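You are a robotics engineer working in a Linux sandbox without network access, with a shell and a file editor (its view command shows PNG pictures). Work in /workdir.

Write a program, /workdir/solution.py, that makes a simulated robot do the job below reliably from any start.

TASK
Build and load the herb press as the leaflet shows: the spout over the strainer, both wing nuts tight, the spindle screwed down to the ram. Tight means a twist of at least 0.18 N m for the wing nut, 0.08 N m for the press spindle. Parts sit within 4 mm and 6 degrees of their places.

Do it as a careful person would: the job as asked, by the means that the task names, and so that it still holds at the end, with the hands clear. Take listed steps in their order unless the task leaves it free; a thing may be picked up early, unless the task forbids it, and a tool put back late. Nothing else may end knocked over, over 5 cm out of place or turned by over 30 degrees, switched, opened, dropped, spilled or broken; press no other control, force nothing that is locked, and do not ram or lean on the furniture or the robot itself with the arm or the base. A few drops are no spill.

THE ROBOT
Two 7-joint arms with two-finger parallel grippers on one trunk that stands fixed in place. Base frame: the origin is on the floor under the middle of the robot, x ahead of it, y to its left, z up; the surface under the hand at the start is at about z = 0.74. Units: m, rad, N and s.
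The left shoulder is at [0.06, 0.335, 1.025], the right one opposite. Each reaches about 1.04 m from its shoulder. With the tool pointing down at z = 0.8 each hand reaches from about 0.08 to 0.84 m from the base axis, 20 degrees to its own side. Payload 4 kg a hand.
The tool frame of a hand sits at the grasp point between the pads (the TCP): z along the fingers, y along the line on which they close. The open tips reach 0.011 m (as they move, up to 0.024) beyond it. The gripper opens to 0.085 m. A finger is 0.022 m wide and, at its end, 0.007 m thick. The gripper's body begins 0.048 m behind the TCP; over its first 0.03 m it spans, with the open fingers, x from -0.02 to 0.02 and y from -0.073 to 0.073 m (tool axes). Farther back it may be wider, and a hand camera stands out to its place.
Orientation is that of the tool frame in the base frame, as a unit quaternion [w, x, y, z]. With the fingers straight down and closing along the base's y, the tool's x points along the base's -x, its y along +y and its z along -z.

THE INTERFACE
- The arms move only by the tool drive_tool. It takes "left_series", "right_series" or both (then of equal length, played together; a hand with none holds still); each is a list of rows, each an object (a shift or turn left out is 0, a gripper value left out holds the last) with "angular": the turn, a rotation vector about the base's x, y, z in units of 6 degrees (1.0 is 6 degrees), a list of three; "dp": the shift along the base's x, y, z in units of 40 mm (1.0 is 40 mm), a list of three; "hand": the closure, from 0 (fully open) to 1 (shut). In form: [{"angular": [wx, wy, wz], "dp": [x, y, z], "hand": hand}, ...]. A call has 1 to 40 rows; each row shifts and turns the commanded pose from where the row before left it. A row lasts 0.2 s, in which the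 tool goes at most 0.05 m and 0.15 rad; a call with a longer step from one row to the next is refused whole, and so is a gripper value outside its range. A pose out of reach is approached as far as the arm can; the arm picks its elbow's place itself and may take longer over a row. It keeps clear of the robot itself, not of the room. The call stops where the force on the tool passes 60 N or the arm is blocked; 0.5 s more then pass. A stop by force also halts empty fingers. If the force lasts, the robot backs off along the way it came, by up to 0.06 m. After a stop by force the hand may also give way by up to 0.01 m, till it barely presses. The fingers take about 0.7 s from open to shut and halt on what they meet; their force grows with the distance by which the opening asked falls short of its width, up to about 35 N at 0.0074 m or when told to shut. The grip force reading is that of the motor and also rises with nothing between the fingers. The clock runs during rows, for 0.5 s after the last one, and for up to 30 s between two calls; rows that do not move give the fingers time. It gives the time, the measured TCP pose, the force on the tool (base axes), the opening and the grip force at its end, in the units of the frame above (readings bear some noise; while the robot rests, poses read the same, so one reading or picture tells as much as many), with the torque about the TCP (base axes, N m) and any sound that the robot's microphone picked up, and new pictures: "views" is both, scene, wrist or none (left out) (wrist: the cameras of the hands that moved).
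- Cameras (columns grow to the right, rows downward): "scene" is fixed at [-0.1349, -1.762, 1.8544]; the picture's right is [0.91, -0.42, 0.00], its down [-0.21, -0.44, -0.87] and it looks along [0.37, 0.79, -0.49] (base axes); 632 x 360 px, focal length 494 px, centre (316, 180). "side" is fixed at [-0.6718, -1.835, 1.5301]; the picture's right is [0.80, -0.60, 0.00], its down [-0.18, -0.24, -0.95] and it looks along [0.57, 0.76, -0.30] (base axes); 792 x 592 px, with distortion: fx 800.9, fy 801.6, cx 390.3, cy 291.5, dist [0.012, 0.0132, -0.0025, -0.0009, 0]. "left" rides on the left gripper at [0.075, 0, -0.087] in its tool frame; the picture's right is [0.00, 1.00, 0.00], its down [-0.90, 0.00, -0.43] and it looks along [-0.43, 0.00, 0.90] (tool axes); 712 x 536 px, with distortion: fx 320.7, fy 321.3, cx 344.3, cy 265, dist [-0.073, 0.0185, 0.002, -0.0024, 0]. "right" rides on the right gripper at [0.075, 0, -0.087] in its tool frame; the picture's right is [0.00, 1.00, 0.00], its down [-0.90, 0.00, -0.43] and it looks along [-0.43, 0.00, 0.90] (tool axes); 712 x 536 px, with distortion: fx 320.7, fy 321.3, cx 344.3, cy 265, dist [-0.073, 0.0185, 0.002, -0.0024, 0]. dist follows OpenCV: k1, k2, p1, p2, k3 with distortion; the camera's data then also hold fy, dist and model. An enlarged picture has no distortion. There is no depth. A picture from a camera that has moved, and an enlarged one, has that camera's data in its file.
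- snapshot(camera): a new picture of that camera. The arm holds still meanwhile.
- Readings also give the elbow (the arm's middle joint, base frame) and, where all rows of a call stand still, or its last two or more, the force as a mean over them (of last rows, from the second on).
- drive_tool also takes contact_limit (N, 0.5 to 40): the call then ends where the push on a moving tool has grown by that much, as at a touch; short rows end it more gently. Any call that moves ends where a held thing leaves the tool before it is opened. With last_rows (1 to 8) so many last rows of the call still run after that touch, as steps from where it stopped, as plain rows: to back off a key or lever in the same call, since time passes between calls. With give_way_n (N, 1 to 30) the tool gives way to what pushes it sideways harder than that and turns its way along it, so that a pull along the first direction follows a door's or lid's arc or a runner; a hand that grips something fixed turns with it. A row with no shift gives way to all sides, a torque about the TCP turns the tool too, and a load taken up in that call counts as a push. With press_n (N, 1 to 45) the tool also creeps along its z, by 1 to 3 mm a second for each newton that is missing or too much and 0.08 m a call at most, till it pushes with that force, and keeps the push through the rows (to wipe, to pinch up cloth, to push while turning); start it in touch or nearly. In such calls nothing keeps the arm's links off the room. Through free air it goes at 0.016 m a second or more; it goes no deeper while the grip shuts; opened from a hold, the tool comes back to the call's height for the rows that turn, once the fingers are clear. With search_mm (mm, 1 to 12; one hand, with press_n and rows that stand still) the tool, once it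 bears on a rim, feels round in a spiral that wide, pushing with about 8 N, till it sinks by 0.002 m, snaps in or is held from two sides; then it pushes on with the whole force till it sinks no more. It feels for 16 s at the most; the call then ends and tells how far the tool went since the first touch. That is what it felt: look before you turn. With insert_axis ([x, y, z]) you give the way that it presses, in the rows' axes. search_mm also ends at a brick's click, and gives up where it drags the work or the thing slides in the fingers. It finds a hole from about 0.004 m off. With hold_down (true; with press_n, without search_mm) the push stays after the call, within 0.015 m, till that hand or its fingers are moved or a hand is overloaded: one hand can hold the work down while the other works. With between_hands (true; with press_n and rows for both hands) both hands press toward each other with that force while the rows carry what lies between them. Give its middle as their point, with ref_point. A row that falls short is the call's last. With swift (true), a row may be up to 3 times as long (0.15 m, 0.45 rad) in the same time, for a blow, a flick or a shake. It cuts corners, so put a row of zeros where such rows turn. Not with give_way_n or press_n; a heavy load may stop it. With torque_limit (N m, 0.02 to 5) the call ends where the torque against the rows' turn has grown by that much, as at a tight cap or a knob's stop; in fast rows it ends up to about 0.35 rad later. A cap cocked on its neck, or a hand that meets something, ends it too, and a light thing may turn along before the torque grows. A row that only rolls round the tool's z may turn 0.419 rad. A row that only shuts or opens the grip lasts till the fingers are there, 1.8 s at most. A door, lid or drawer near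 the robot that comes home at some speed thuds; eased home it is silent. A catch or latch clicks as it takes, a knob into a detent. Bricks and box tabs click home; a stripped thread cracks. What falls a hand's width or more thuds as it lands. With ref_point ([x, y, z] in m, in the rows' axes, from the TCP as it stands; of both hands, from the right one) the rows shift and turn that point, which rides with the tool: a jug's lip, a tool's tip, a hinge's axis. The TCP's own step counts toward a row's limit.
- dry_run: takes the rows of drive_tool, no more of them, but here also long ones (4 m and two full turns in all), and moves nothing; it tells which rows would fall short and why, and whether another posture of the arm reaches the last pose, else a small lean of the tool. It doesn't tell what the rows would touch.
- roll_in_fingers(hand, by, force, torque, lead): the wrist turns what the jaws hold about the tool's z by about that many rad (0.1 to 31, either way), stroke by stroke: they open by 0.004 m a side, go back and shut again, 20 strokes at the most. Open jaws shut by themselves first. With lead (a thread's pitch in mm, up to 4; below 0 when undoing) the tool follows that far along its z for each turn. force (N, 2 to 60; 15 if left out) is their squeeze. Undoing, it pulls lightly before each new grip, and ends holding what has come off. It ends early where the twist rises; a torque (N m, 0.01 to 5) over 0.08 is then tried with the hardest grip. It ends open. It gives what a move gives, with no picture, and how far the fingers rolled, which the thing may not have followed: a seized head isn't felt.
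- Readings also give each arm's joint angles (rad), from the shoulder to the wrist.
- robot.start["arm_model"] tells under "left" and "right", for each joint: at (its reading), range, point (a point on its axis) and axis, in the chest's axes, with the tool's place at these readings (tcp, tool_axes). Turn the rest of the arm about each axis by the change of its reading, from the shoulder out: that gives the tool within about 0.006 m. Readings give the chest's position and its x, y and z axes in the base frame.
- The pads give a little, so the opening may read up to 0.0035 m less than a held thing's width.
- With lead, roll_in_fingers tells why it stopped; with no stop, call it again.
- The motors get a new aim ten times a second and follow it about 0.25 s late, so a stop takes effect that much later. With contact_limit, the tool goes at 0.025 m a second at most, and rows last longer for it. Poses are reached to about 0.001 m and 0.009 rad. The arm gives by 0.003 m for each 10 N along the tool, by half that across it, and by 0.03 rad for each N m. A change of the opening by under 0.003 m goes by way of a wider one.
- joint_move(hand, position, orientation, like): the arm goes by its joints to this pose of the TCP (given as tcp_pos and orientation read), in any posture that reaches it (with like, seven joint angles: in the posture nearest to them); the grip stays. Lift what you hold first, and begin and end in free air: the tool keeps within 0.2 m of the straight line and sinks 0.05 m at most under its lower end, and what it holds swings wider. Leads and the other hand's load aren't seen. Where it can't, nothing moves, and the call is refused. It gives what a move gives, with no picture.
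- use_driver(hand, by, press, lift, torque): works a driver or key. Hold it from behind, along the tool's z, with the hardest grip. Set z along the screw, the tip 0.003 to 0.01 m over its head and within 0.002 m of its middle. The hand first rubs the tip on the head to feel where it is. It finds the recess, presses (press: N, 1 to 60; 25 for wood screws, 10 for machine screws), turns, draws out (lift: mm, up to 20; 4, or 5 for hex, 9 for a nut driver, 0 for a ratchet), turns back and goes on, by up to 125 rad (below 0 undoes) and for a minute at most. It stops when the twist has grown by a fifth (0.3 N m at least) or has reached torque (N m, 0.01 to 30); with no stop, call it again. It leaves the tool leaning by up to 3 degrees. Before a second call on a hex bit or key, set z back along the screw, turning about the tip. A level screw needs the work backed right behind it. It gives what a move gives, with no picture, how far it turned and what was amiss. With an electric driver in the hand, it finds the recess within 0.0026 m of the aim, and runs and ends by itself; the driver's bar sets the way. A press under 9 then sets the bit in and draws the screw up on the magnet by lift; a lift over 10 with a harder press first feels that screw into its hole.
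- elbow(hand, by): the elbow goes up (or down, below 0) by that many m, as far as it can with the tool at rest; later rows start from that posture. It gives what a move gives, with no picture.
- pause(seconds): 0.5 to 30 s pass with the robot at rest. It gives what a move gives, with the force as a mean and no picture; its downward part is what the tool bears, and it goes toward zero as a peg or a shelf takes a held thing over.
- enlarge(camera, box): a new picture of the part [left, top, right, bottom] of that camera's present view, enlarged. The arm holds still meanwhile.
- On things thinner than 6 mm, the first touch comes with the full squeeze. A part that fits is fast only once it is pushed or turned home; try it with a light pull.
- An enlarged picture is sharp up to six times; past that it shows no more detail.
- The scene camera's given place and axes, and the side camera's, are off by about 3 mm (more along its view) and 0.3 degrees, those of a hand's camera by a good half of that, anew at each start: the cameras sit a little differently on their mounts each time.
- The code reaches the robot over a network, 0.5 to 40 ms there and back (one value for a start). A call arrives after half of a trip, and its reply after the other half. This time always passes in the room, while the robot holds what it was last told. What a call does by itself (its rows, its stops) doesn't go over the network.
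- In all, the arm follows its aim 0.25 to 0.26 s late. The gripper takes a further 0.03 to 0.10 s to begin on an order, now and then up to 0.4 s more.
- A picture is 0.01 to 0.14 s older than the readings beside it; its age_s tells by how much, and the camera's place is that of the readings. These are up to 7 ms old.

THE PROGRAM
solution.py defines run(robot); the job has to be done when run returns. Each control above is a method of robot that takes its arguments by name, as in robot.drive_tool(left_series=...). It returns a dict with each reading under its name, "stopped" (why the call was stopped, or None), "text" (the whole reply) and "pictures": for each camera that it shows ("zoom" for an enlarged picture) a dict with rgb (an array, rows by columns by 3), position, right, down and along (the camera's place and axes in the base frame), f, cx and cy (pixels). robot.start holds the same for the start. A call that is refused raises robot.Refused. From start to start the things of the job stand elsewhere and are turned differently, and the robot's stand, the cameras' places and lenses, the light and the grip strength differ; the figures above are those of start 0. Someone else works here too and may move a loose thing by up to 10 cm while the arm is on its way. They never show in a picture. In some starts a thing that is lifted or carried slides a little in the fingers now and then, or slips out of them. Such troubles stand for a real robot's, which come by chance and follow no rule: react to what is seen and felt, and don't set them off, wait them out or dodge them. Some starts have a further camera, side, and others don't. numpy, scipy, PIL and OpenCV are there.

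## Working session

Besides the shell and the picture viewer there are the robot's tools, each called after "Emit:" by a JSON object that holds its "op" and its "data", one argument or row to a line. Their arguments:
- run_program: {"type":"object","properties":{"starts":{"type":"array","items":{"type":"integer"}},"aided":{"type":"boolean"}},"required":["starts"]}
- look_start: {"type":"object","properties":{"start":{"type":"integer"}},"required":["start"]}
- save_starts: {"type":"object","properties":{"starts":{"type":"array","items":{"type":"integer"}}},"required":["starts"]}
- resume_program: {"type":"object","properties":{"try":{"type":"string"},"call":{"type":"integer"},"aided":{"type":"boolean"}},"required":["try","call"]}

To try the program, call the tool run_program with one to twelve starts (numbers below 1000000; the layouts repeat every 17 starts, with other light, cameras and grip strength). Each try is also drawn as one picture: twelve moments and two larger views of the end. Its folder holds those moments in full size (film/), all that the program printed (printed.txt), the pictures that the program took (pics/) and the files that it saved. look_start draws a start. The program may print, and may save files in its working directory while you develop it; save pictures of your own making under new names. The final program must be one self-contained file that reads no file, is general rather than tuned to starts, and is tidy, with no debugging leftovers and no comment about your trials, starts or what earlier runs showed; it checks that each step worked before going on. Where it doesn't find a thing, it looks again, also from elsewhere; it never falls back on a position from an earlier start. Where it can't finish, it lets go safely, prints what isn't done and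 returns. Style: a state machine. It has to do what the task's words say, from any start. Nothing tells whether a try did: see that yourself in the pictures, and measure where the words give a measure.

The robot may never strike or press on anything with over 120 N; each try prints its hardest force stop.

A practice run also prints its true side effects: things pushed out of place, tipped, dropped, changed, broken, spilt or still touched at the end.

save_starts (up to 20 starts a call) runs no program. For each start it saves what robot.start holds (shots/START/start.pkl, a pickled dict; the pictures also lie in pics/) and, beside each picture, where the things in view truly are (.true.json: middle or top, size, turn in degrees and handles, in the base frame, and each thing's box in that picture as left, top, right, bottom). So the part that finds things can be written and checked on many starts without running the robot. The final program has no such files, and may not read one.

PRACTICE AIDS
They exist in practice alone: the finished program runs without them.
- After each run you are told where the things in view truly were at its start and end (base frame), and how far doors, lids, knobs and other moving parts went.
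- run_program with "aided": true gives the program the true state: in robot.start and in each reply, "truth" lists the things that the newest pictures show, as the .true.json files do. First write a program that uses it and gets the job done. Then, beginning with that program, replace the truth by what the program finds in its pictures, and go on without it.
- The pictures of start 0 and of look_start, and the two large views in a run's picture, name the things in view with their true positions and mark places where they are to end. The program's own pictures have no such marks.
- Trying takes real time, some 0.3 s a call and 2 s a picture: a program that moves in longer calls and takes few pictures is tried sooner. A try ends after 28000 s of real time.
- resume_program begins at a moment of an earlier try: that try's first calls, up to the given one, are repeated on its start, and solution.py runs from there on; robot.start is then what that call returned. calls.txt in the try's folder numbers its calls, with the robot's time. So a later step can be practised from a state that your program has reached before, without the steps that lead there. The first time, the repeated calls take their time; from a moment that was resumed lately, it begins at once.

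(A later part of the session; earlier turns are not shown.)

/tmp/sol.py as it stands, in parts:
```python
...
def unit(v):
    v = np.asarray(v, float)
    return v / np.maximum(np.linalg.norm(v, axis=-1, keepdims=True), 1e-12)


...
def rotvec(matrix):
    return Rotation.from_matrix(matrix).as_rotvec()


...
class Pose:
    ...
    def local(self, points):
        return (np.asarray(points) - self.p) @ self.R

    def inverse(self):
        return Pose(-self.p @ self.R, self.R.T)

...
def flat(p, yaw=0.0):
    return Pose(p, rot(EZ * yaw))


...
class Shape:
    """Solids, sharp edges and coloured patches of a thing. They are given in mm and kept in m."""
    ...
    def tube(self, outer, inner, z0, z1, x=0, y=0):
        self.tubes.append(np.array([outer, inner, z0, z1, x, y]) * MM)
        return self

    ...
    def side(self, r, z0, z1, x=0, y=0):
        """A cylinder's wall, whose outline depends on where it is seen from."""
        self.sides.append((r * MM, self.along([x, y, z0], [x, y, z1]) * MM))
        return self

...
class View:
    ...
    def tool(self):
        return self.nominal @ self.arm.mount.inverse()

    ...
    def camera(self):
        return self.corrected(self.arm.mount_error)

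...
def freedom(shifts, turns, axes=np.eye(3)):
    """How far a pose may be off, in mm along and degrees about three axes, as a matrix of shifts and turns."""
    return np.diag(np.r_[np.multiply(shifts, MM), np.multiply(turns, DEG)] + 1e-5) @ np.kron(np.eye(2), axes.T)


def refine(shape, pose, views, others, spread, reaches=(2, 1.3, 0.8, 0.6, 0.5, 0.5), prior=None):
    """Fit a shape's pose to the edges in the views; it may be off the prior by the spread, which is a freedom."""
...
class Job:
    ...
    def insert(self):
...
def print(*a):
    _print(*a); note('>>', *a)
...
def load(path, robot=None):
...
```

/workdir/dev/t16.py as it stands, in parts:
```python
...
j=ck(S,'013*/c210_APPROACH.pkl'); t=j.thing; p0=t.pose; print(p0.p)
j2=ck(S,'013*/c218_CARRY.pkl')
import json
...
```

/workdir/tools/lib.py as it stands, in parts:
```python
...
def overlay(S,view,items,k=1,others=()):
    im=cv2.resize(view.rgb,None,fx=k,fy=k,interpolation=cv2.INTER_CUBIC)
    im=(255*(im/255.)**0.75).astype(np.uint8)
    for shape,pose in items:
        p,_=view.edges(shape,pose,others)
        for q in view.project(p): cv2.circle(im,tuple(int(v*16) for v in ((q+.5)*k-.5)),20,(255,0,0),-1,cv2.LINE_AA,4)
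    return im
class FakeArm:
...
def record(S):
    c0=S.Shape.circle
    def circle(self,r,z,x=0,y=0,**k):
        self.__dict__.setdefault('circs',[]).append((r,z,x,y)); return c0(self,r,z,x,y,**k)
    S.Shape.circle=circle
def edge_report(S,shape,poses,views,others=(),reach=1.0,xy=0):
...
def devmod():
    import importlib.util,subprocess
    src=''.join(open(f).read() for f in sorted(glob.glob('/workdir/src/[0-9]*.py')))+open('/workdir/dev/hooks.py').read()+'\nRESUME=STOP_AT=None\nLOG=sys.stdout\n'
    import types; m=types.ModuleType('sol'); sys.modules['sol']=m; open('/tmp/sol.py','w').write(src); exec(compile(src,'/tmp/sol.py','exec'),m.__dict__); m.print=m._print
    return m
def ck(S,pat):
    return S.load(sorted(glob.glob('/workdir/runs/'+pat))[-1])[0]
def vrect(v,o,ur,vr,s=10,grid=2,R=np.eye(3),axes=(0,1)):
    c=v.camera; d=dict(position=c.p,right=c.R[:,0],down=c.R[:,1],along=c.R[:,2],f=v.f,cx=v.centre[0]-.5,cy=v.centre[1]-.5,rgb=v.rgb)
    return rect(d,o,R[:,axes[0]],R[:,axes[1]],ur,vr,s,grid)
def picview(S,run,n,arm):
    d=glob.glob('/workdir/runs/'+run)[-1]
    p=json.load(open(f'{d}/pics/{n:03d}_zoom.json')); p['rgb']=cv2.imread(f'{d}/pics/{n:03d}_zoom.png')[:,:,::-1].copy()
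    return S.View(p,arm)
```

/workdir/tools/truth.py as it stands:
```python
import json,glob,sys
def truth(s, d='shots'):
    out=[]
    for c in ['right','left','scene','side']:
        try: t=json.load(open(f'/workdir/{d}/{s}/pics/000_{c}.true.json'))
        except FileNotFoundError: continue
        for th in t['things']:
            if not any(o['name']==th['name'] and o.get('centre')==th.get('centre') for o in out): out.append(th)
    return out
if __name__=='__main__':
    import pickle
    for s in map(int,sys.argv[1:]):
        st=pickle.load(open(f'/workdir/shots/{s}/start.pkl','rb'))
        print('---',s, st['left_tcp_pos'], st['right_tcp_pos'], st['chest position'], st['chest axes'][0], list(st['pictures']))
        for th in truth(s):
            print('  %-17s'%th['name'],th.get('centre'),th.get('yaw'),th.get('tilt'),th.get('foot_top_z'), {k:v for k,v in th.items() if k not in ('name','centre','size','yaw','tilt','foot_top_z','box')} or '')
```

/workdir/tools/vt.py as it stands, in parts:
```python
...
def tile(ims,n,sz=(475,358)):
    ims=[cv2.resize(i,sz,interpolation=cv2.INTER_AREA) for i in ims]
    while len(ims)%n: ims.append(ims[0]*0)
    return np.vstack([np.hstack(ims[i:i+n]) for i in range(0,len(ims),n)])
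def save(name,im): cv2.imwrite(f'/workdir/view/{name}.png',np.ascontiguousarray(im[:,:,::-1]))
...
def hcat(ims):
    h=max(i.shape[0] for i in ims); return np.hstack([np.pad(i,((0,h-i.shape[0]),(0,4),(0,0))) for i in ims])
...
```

View /workdir/view/sheet.png

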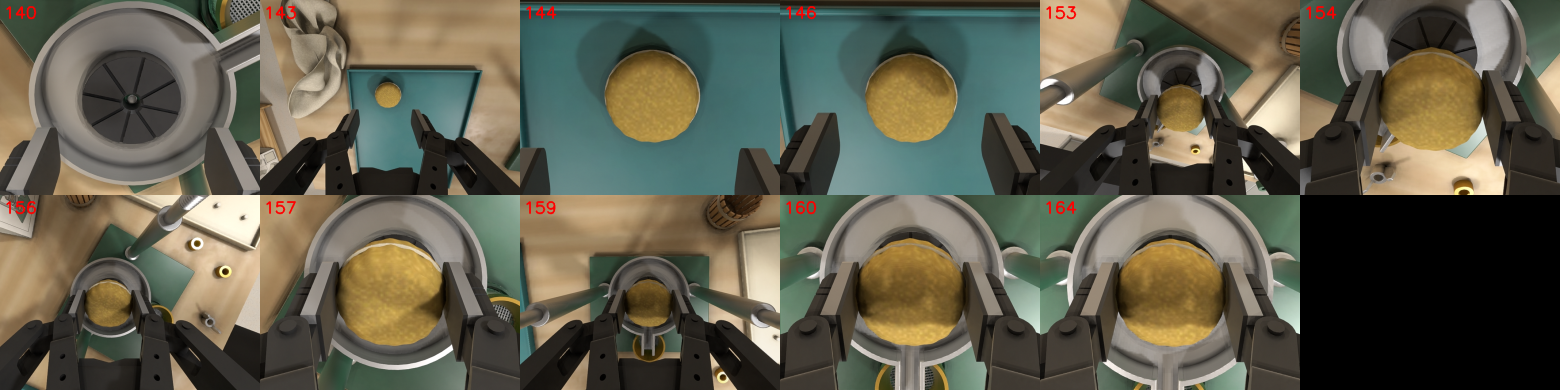

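```bash
cd /workdir; cat > dev/t21.py <<'E'
import sys; sys.path.insert(0,'/workdir/tools')
from lib import *
S=devmod(); import numpy as np,os
MM=.001
jb=ck(S,'013*/c121_GRASP.pkl'); jc=ck(S,'013*/c127_CARRY.pkl')
arm=jb.arms[0]
c=np.array([0.6655,0.3713,0.7575])
hand=jc.arm.tool.local(c); print(hand*1000)
vs=[(v,c) for v in jb.thing.views]+[(picview(S,'013*',146,arm),c)]
v=picview(S,'013*',154,arm); vs.append((v,v.tool(hand)))
ims=[]
for v,cc in vs:
    d=S.unit(v.camera.p-cc); u=S.unit(np.cross([0,0,1],d)); w=np.cross(d,u)
    im=vrect(v,cc,(-30,30),(-30,30),8,0,R=np.array([u,w,d]).T)
    eye=v.camera.p; D=np.linalg.norm(eye-cc); print('elev',np.degrees(np.arcsin(d[2])),D)
    for R,z,rho,col in ((17,5.5,7,(255,0,0)),(17,-5.5,7,(0,0,255))):
        for a in np.arange(0,6.28,.1):
            uu=np.array([np.cos(a),np.sin(a),0]); p=cc+(R*uu+[0,0,z])*MM
            vv=S.unit(eye-p); n=S.unit(vv[2]*uu-(vv@uu)*np.array([0,0,1]))
            if n[2]*z<0: continue
            p=p+rho*MM*n; q=eye+(p-eye)*D/((eye-p)@d)-cc
            cv2.circle(im,(int((30+q@u*1000)*8),int((30-q@w*1000)*8)),1,col,-1)
    ims.append(im)
save('sheet',tile(ims,3,(480,480)))
E
python dev/t21.py
```

```text
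[-1.0218 -1.2384 14.357 ]
elev 50.4073046322393 0.5457980898547796
elev 69.51716774995546 0.4298941787495024
elev 56.8636674097486 0.4890566015145999
elev 72.88699494101836 0.20513631684330275
elev 65.9101634697424 0.1630032286792243
elev 53.01658043371553 0.12832553313325168
```

View /workdir/view/sheet.png

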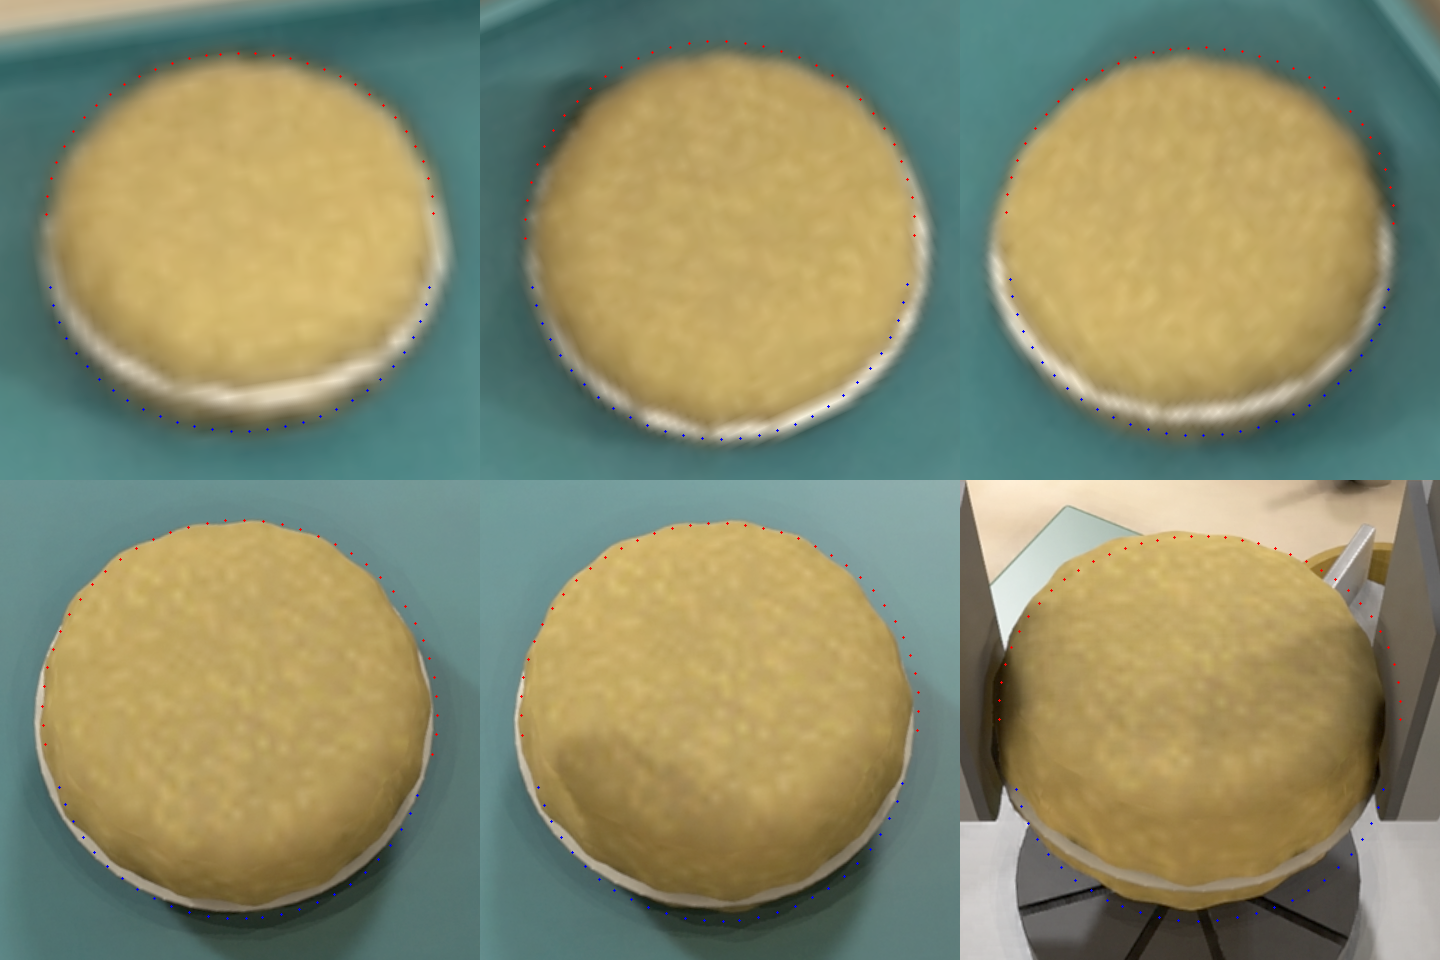

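```bash
cd /workdir; python - <<'E'
import pickle,glob,numpy as np
np.set_printoptions(precision=2,suppress=True,linewidth=200)
for s in sorted(int(p.split('/')[1]) for p in glob.glob('shots/*/start.pkl')):
    st=pickle.load(open(f'shots/{s}/start.pkl','rb'))
    print(s,np.array(st['left_joint angles']),np.array(st['left_elbow']),'|',np.array(st['right_joint angles']),np.array(st['right_elbow']),np.array(st['chest position']))
print([ (np.round(j['range'],2).tolist()) for j in st['arm_model']['left']['joints']] if 'joints' in st['arm_model']['left'] else st['arm_model']['left'])
E
ls runs/012_start6; head -c 1500 runs/012_start6/printed.txt; grep both runs/013_start11/log.txt | cut -c1-250
```

```text
0 [-0.08  0.49 -0.66  1.33  0.3   1.42  2.57] [0.25 0.35 1.4 ] | [-0.64  0.6  -1.4   1.45  0.59  1.57  2.42] [ 0.24 -0.48  1.38] [0.   0.   1.02]
1 [-0.47  0.55 -1.18  1.4   0.5   1.52  2.47] [0.25 0.44 1.38] | [-0.27  0.54 -0.95  1.36  0.44  1.46  2.48] [ 0.26 -0.4   1.39] [-0.    0.    1.02]
2 [-0.65  0.57 -1.25  1.61  0.55  1.37  2.47] [0.23 0.47 1.38] | [-0.33  0.54 -0.96  1.46  0.44  1.38  2.49] [ 0.26 -0.41  1.39] [-0.    0.    1.02]
3 [ 0.14  0.59 -0.53  1.27  0.29  1.35  2.49] [0.29 0.31 1.37] | [ 0.79  0.3   1.24  1.64 -0.29  1.4  -2.65] [ 0.16 -0.25  1.42] [0.   0.   1.02]
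4 [ 0.27  0.37 -0.41  1.24  0.14  1.56  2.48] [0.2  0.3  1.42] | [-0.83  0.53 -1.46  1.47  0.52  1.6   2.54] [ 0.19 -0.49  1.39] [ 0.   -0.    1.02]
5 [ 0.06  0.26 -0.48  1.45  0.12  1.47  2.61] [0.16 0.33 1.43] | [-0.15  0.53 -0.81  1.32  0.38  1.45  2.51] [ 0.26 -0.37  1.39] [-0.   -0.    1.02]
6 [ 0.36  0.41 -0.33  1.35  0.13  1.4   2.46] [0.22 0.28 1.41] | [ 2.06 -0.69  1.34  1.68  0.67  1.63  2.4 ] [ 0.19 -0.56  1.35] [ 0.   -0.    1.02]
7 [ 0.11  0.29 -0.48  1.43  0.13  1.45  2.56] [0.18 0.32 1.43] | [-0.48  0.32 -1.11  1.55  0.28  1.45  2.5 ] [ 0.17 -0.4   1.43] [-0.    0.    1.02]
8 [-0.02  0.29 -0.62  1.39  0.17  1.51  2.55] [0.17 0.34 1.43] | [-0.69  0.58 -1.39  1.49  0.58  1.54  2.45] [ 0.23 -0.48  1.38] [-0.    0.    1.02]
9 [-0.07  0.27 -0.65  1.47  0.16  1.45  2.57] [0.17 0.34 1.43] | [-0.44  0.55 -1.04  1.55  0.48  1.32  2.49] [ 0.25 -0.43  1.38] [0.   0.   1.02]
10 [ 0.28  0.65 -0.52  0.96  0.3   1.59  2.44] [0.3  0.27 1.36] | [-0.83  0.55 -1.48  1.5   0.55  1.58  2.52] [ 0.2  -0.49  1.39] [-0.    0.    1.02]
11 [ 0.29  0.37 -0.39  1.25  0.14  1.55  2.48] [0.2  0.29 1.42] | [-0.61  0.57 -1.28  1.51  0.55  1.46  2.46] [ 0.24 -0.47  1.38] [-0.    0.    1.02]
12 [ 0.67  0.34 -0.12  1.57  0.04  1.23  2.34] [0.17 0.25 1.42] | [ 2.03 -0.68  1.32  1.68  0.66  1.64  2.42] [ 0.18 -0.56  1.36] [0.   0.   1.02]
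13 [-0.88  0.76 -1.49  1.47  0.76  1.59  2.58] [0.23 0.56 1.34] | [-0.02  0.35 -0.69  1.42  0.22  1.45  2.47] [ 0.2  -0.34  1.42] [ 0.   -0.    1.02]
14 [-0.16  0.39 -0.51  1.58  0.2   1.23  2.76] [0.21 0.36 1.41] | [-0.01  0.35 -0.68  1.49  0.22  1.38  2.47] [ 0.2  -0.34  1.42] [0.   0.   1.02]
15 [-0.08  0.52 -0.7   1.32  0.33  1.42  2.53] [0.26 0.36 1.39] | [-0.69  0.67 -1.44  1.58  0.67  1.48  2.35] [ 0.25 -0.5   1.36] [0.   0.   1.02]
16 [ 0.04  0.19 -0.4   1.5   0.07  1.47  2.7 ] [0.14 0.33 1.44] | [-0.02  0.31 -0.66  1.39  0.19  1.5   2.52] [ 0.19 -0.34  1.43] [-0.    0.    1.02]
{'at': [0.03683, 0.18867, -0.40143, 1.49767, 0.07365, 1.47027, 2.70229], 'range': [[-3.05433, 3.05433], [-2.19911, 2.19911], [-3.05433, 3.05433], [0.03491, 2.53073], [-3.05433, 3.05433], [-2.04204, 2.04204], [-3.05433, 3.05433]], 'point': [[0.06, 0.33, -0.1284], [0.0602, 0.3354, 0.0], [0.0999, 0.3403, 0.2066], [0.1366, 0.3331, 0.4138], [0.3216, 0.2391, 0.3933], [0.417, 0.1941, 0.3827], [0.4169, 0.1939, 0.2152]], 'axis': [[0.0, 0.0, -1.0], [0.0368, 0.9993, 0.0], [0.1874, -0.0069, 0.9823], [0.4175, 0.9057, -0.0733], [0.9005, -0.4232, -0.1004], [0.4253, 0.9051, -0.0001], [0.0, -0.0001, -1.0]], 'slides': [False, False, False, False, False, False, False], 'tcp': [0.4169, 0.1939, 0.0732], 'tool_axes': [[-1.0, 0.0, 0.0], [0.0001, 1.0, -0.0001], [0.0, -0.0001, -1.0]]}
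calls.txt
film
film.png
pics
printed.txt
solution.py
views.pkl
None [ 0.002  0.    -0.001] [-0.001 -0.002  0.   ] [0.239, 0.208, -0.335, 1.501, 0.068, 1.445, 2.566] [1.817, -0.764, 1.215, 1.627, 0.724, 1.773, 2.595]
None [-0.    -0.     0.001] [-0.002  0.004 -0.001] [-1.307, 0.367, -1.379, 1.571, 0.36, 1.503, 3.056] [2.674, -0.525, 1.611, 1.536, 0.52, 1.583, 2.091]
None [-0.     0.001 -0.001] [ 0.002 -0.    -0.002] [-0.705, 0.74, -1.187, 1.033, 0.724, 1.564, 2.916] [2.99, -0.798, 1.88, 0.977, 0.897, 1.658, 2.372]
None [-0.001 -0.002  0.001] [0.002 0.    0.   ] [-0.04, 0.749, -1.059, 0.923, 0.766, 1.62, 2.407] [2.342, -0.81, 1.726, 1.079, 0.878, 1.634, 2.843]
real 13.696397542953491
both ([0.3997 0.1411 1.0907] [0.19 0.21 -0.40 1.50 0.08 1.45 2.55]) ([0.3991 -0.4416 1.0896] [-1.32 0.54 -1.62 1.58 0.54 1.59 2.85])
both ([0.4003 0.4387 1.0897] [-1.30 0.36 -1.37 1.57 0.36 1.50 3.06]) ([0.4025 -0.1396 1.0906] [-0.34 0.45 -1.31 1.48 0.44 1.54 2.19])
both ([0.6200 0.4382 1.0868] [-0.70 0.73 -1.17 1.05 0.72 1.55 2.90]) ([0.6186 -0.1399 1.0907] [-0.04 0.75 -1.07 0.92 0.77 1.62 2.41])
both ([0.6199 0.1418 1.0933] [-0.05 0.74 -1.05 0.92 0.76 1.62 2.43]) ([0.6216 -0.4404 1.0887] [-0.71 0.75 -1.20 1.03 0.73 1.56 2.90])
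```

```bash
cd /workdir; cat > dev/t22.py <<'E'
import sys; sys.path.insert(0,'/workdir/tools')
from lib import *
S=devmod(); import numpy as np,os
MM=.001
record(S)
jb=ck(S,'013*/c213_GRASP.pkl'); jc=ck(S,'013*/c218_CARRY.pkl')
arm=jb.arms[1]
ns=[int(f[:3]) for f in sorted(os.listdir('/workdir/runs/013_start11/pics')) if f.endswith('zoom.json')][-4:]
print(ns)
vs=[picview(S,'013*',n,arm) for n in ns]
s=S.Shape(1).tube(11.4,5.5,0,8.8).circle(11.35,8.8).circle(6.55,9).circle(5.55,8).circle(5.55,0.6).circle(11.45,0.4).side(11.5,1,8)
pose=S.flat([0.4136,-0.1466,0.74])
rest=vs[:2]
pose=S.refine(s,pose,rest,[],S.freedom((3,3,0),(0,0,0)),(2,1,.6,.4,.4)); print(pose.p)
edge_report(S,s,pose,rest,reach=0.5)
p2=S.refine(s,pose,rest[1:],[],S.freedom((5,5,5),(5,5,0)),(.6,.4,.4,.4)); print('free',(p2.p-pose.p)*1000,S.rotvec(p2.R)/S.DEG)
v=vs[3]; v.gap=0.0227
h=v.tool@jc.arm.tool.inverse()@pose
h1=S.refine(s,h,[v],[],S.freedom((2,2,0),(0,0,0),v.tool.R),(2,1,.6,.4,.4)); print('hand',(h1.p-h.p)@v.tool.R*1000)
edge_report(S,s,h1,[v],reach=0.5)
h2=S.refine(s,h1,[v],[],S.freedom((5,5,5),(5,5,0),v.tool.R),(.6,.4,.4,.4)); print('free',(h2.p-h1.p)@v.tool.R*1000,S.rotvec(h2.R@h1.R.T)@v.tool.R/S.DEG)
save('sheet',hcat([overlay(S,rest[1],[(s,pose)],2)[250:850,400:1050],overlay(S,v,[(s,h1)],2)[200:850,350:1100]]))
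E
python dev/t22.py
```

```text
[244, 247, 252, 253]
[ 0.4139 -0.1472  0.74  ]
    circle 11.35 8.8 0 0 | n 142 dr 0.10 dz 0.00 con 0.37 inl 0.98
    circle 11.45 0.4 0 0 | n 79 dr 0.09 dz -0.11 con 0.71 inl 0.97
    circle 5.55 0.6 0 0 | n 30 dr 0.03 dz 0.52 con 0.54 inl 0.97
    circle 5.55 8 0 0 | n 68 dr 0.02 dz 0.14 con 0.79 inl 0.99
    circle 6.55 9 0 0 | n 82 dr 0.01 dz 0.28 con 0.39 inl 0.88
    side 11.5 0 0 0 | n 28 dr -0.05 dz 0.00 con 0.62 inl 1.00
free [0.1954 0.6984 1.253 ] [-0.4963  0.2183 -0.0002]
hand [-0.2473 -0.0947 -0.    ]
    circle 11.35 8.8 0 0 | n 52 dr -0.05 dz 0.09 con 1.24 inl 0.92
    circle 11.45 0.4 0 0 | n 28 dr 0.03 dz -0.59 con 1.08 inl 1.00
    circle 5.55 0.6 0 0 | n 13 dr -0.01 dz 0.46 con 1.48 inl 1.00
    circle 5.55 8 0 0 | n 34 dr 0.09 dz -0.11 con 0.97 inl 1.00
    circle 6.55 9 0 0 | n 41 dr -0.07 dz 0.13 con 1.04 inl 0.98
free [ 0.9     0.0197 -1.0597] [-0.3724  0.997  -0.0006]
```

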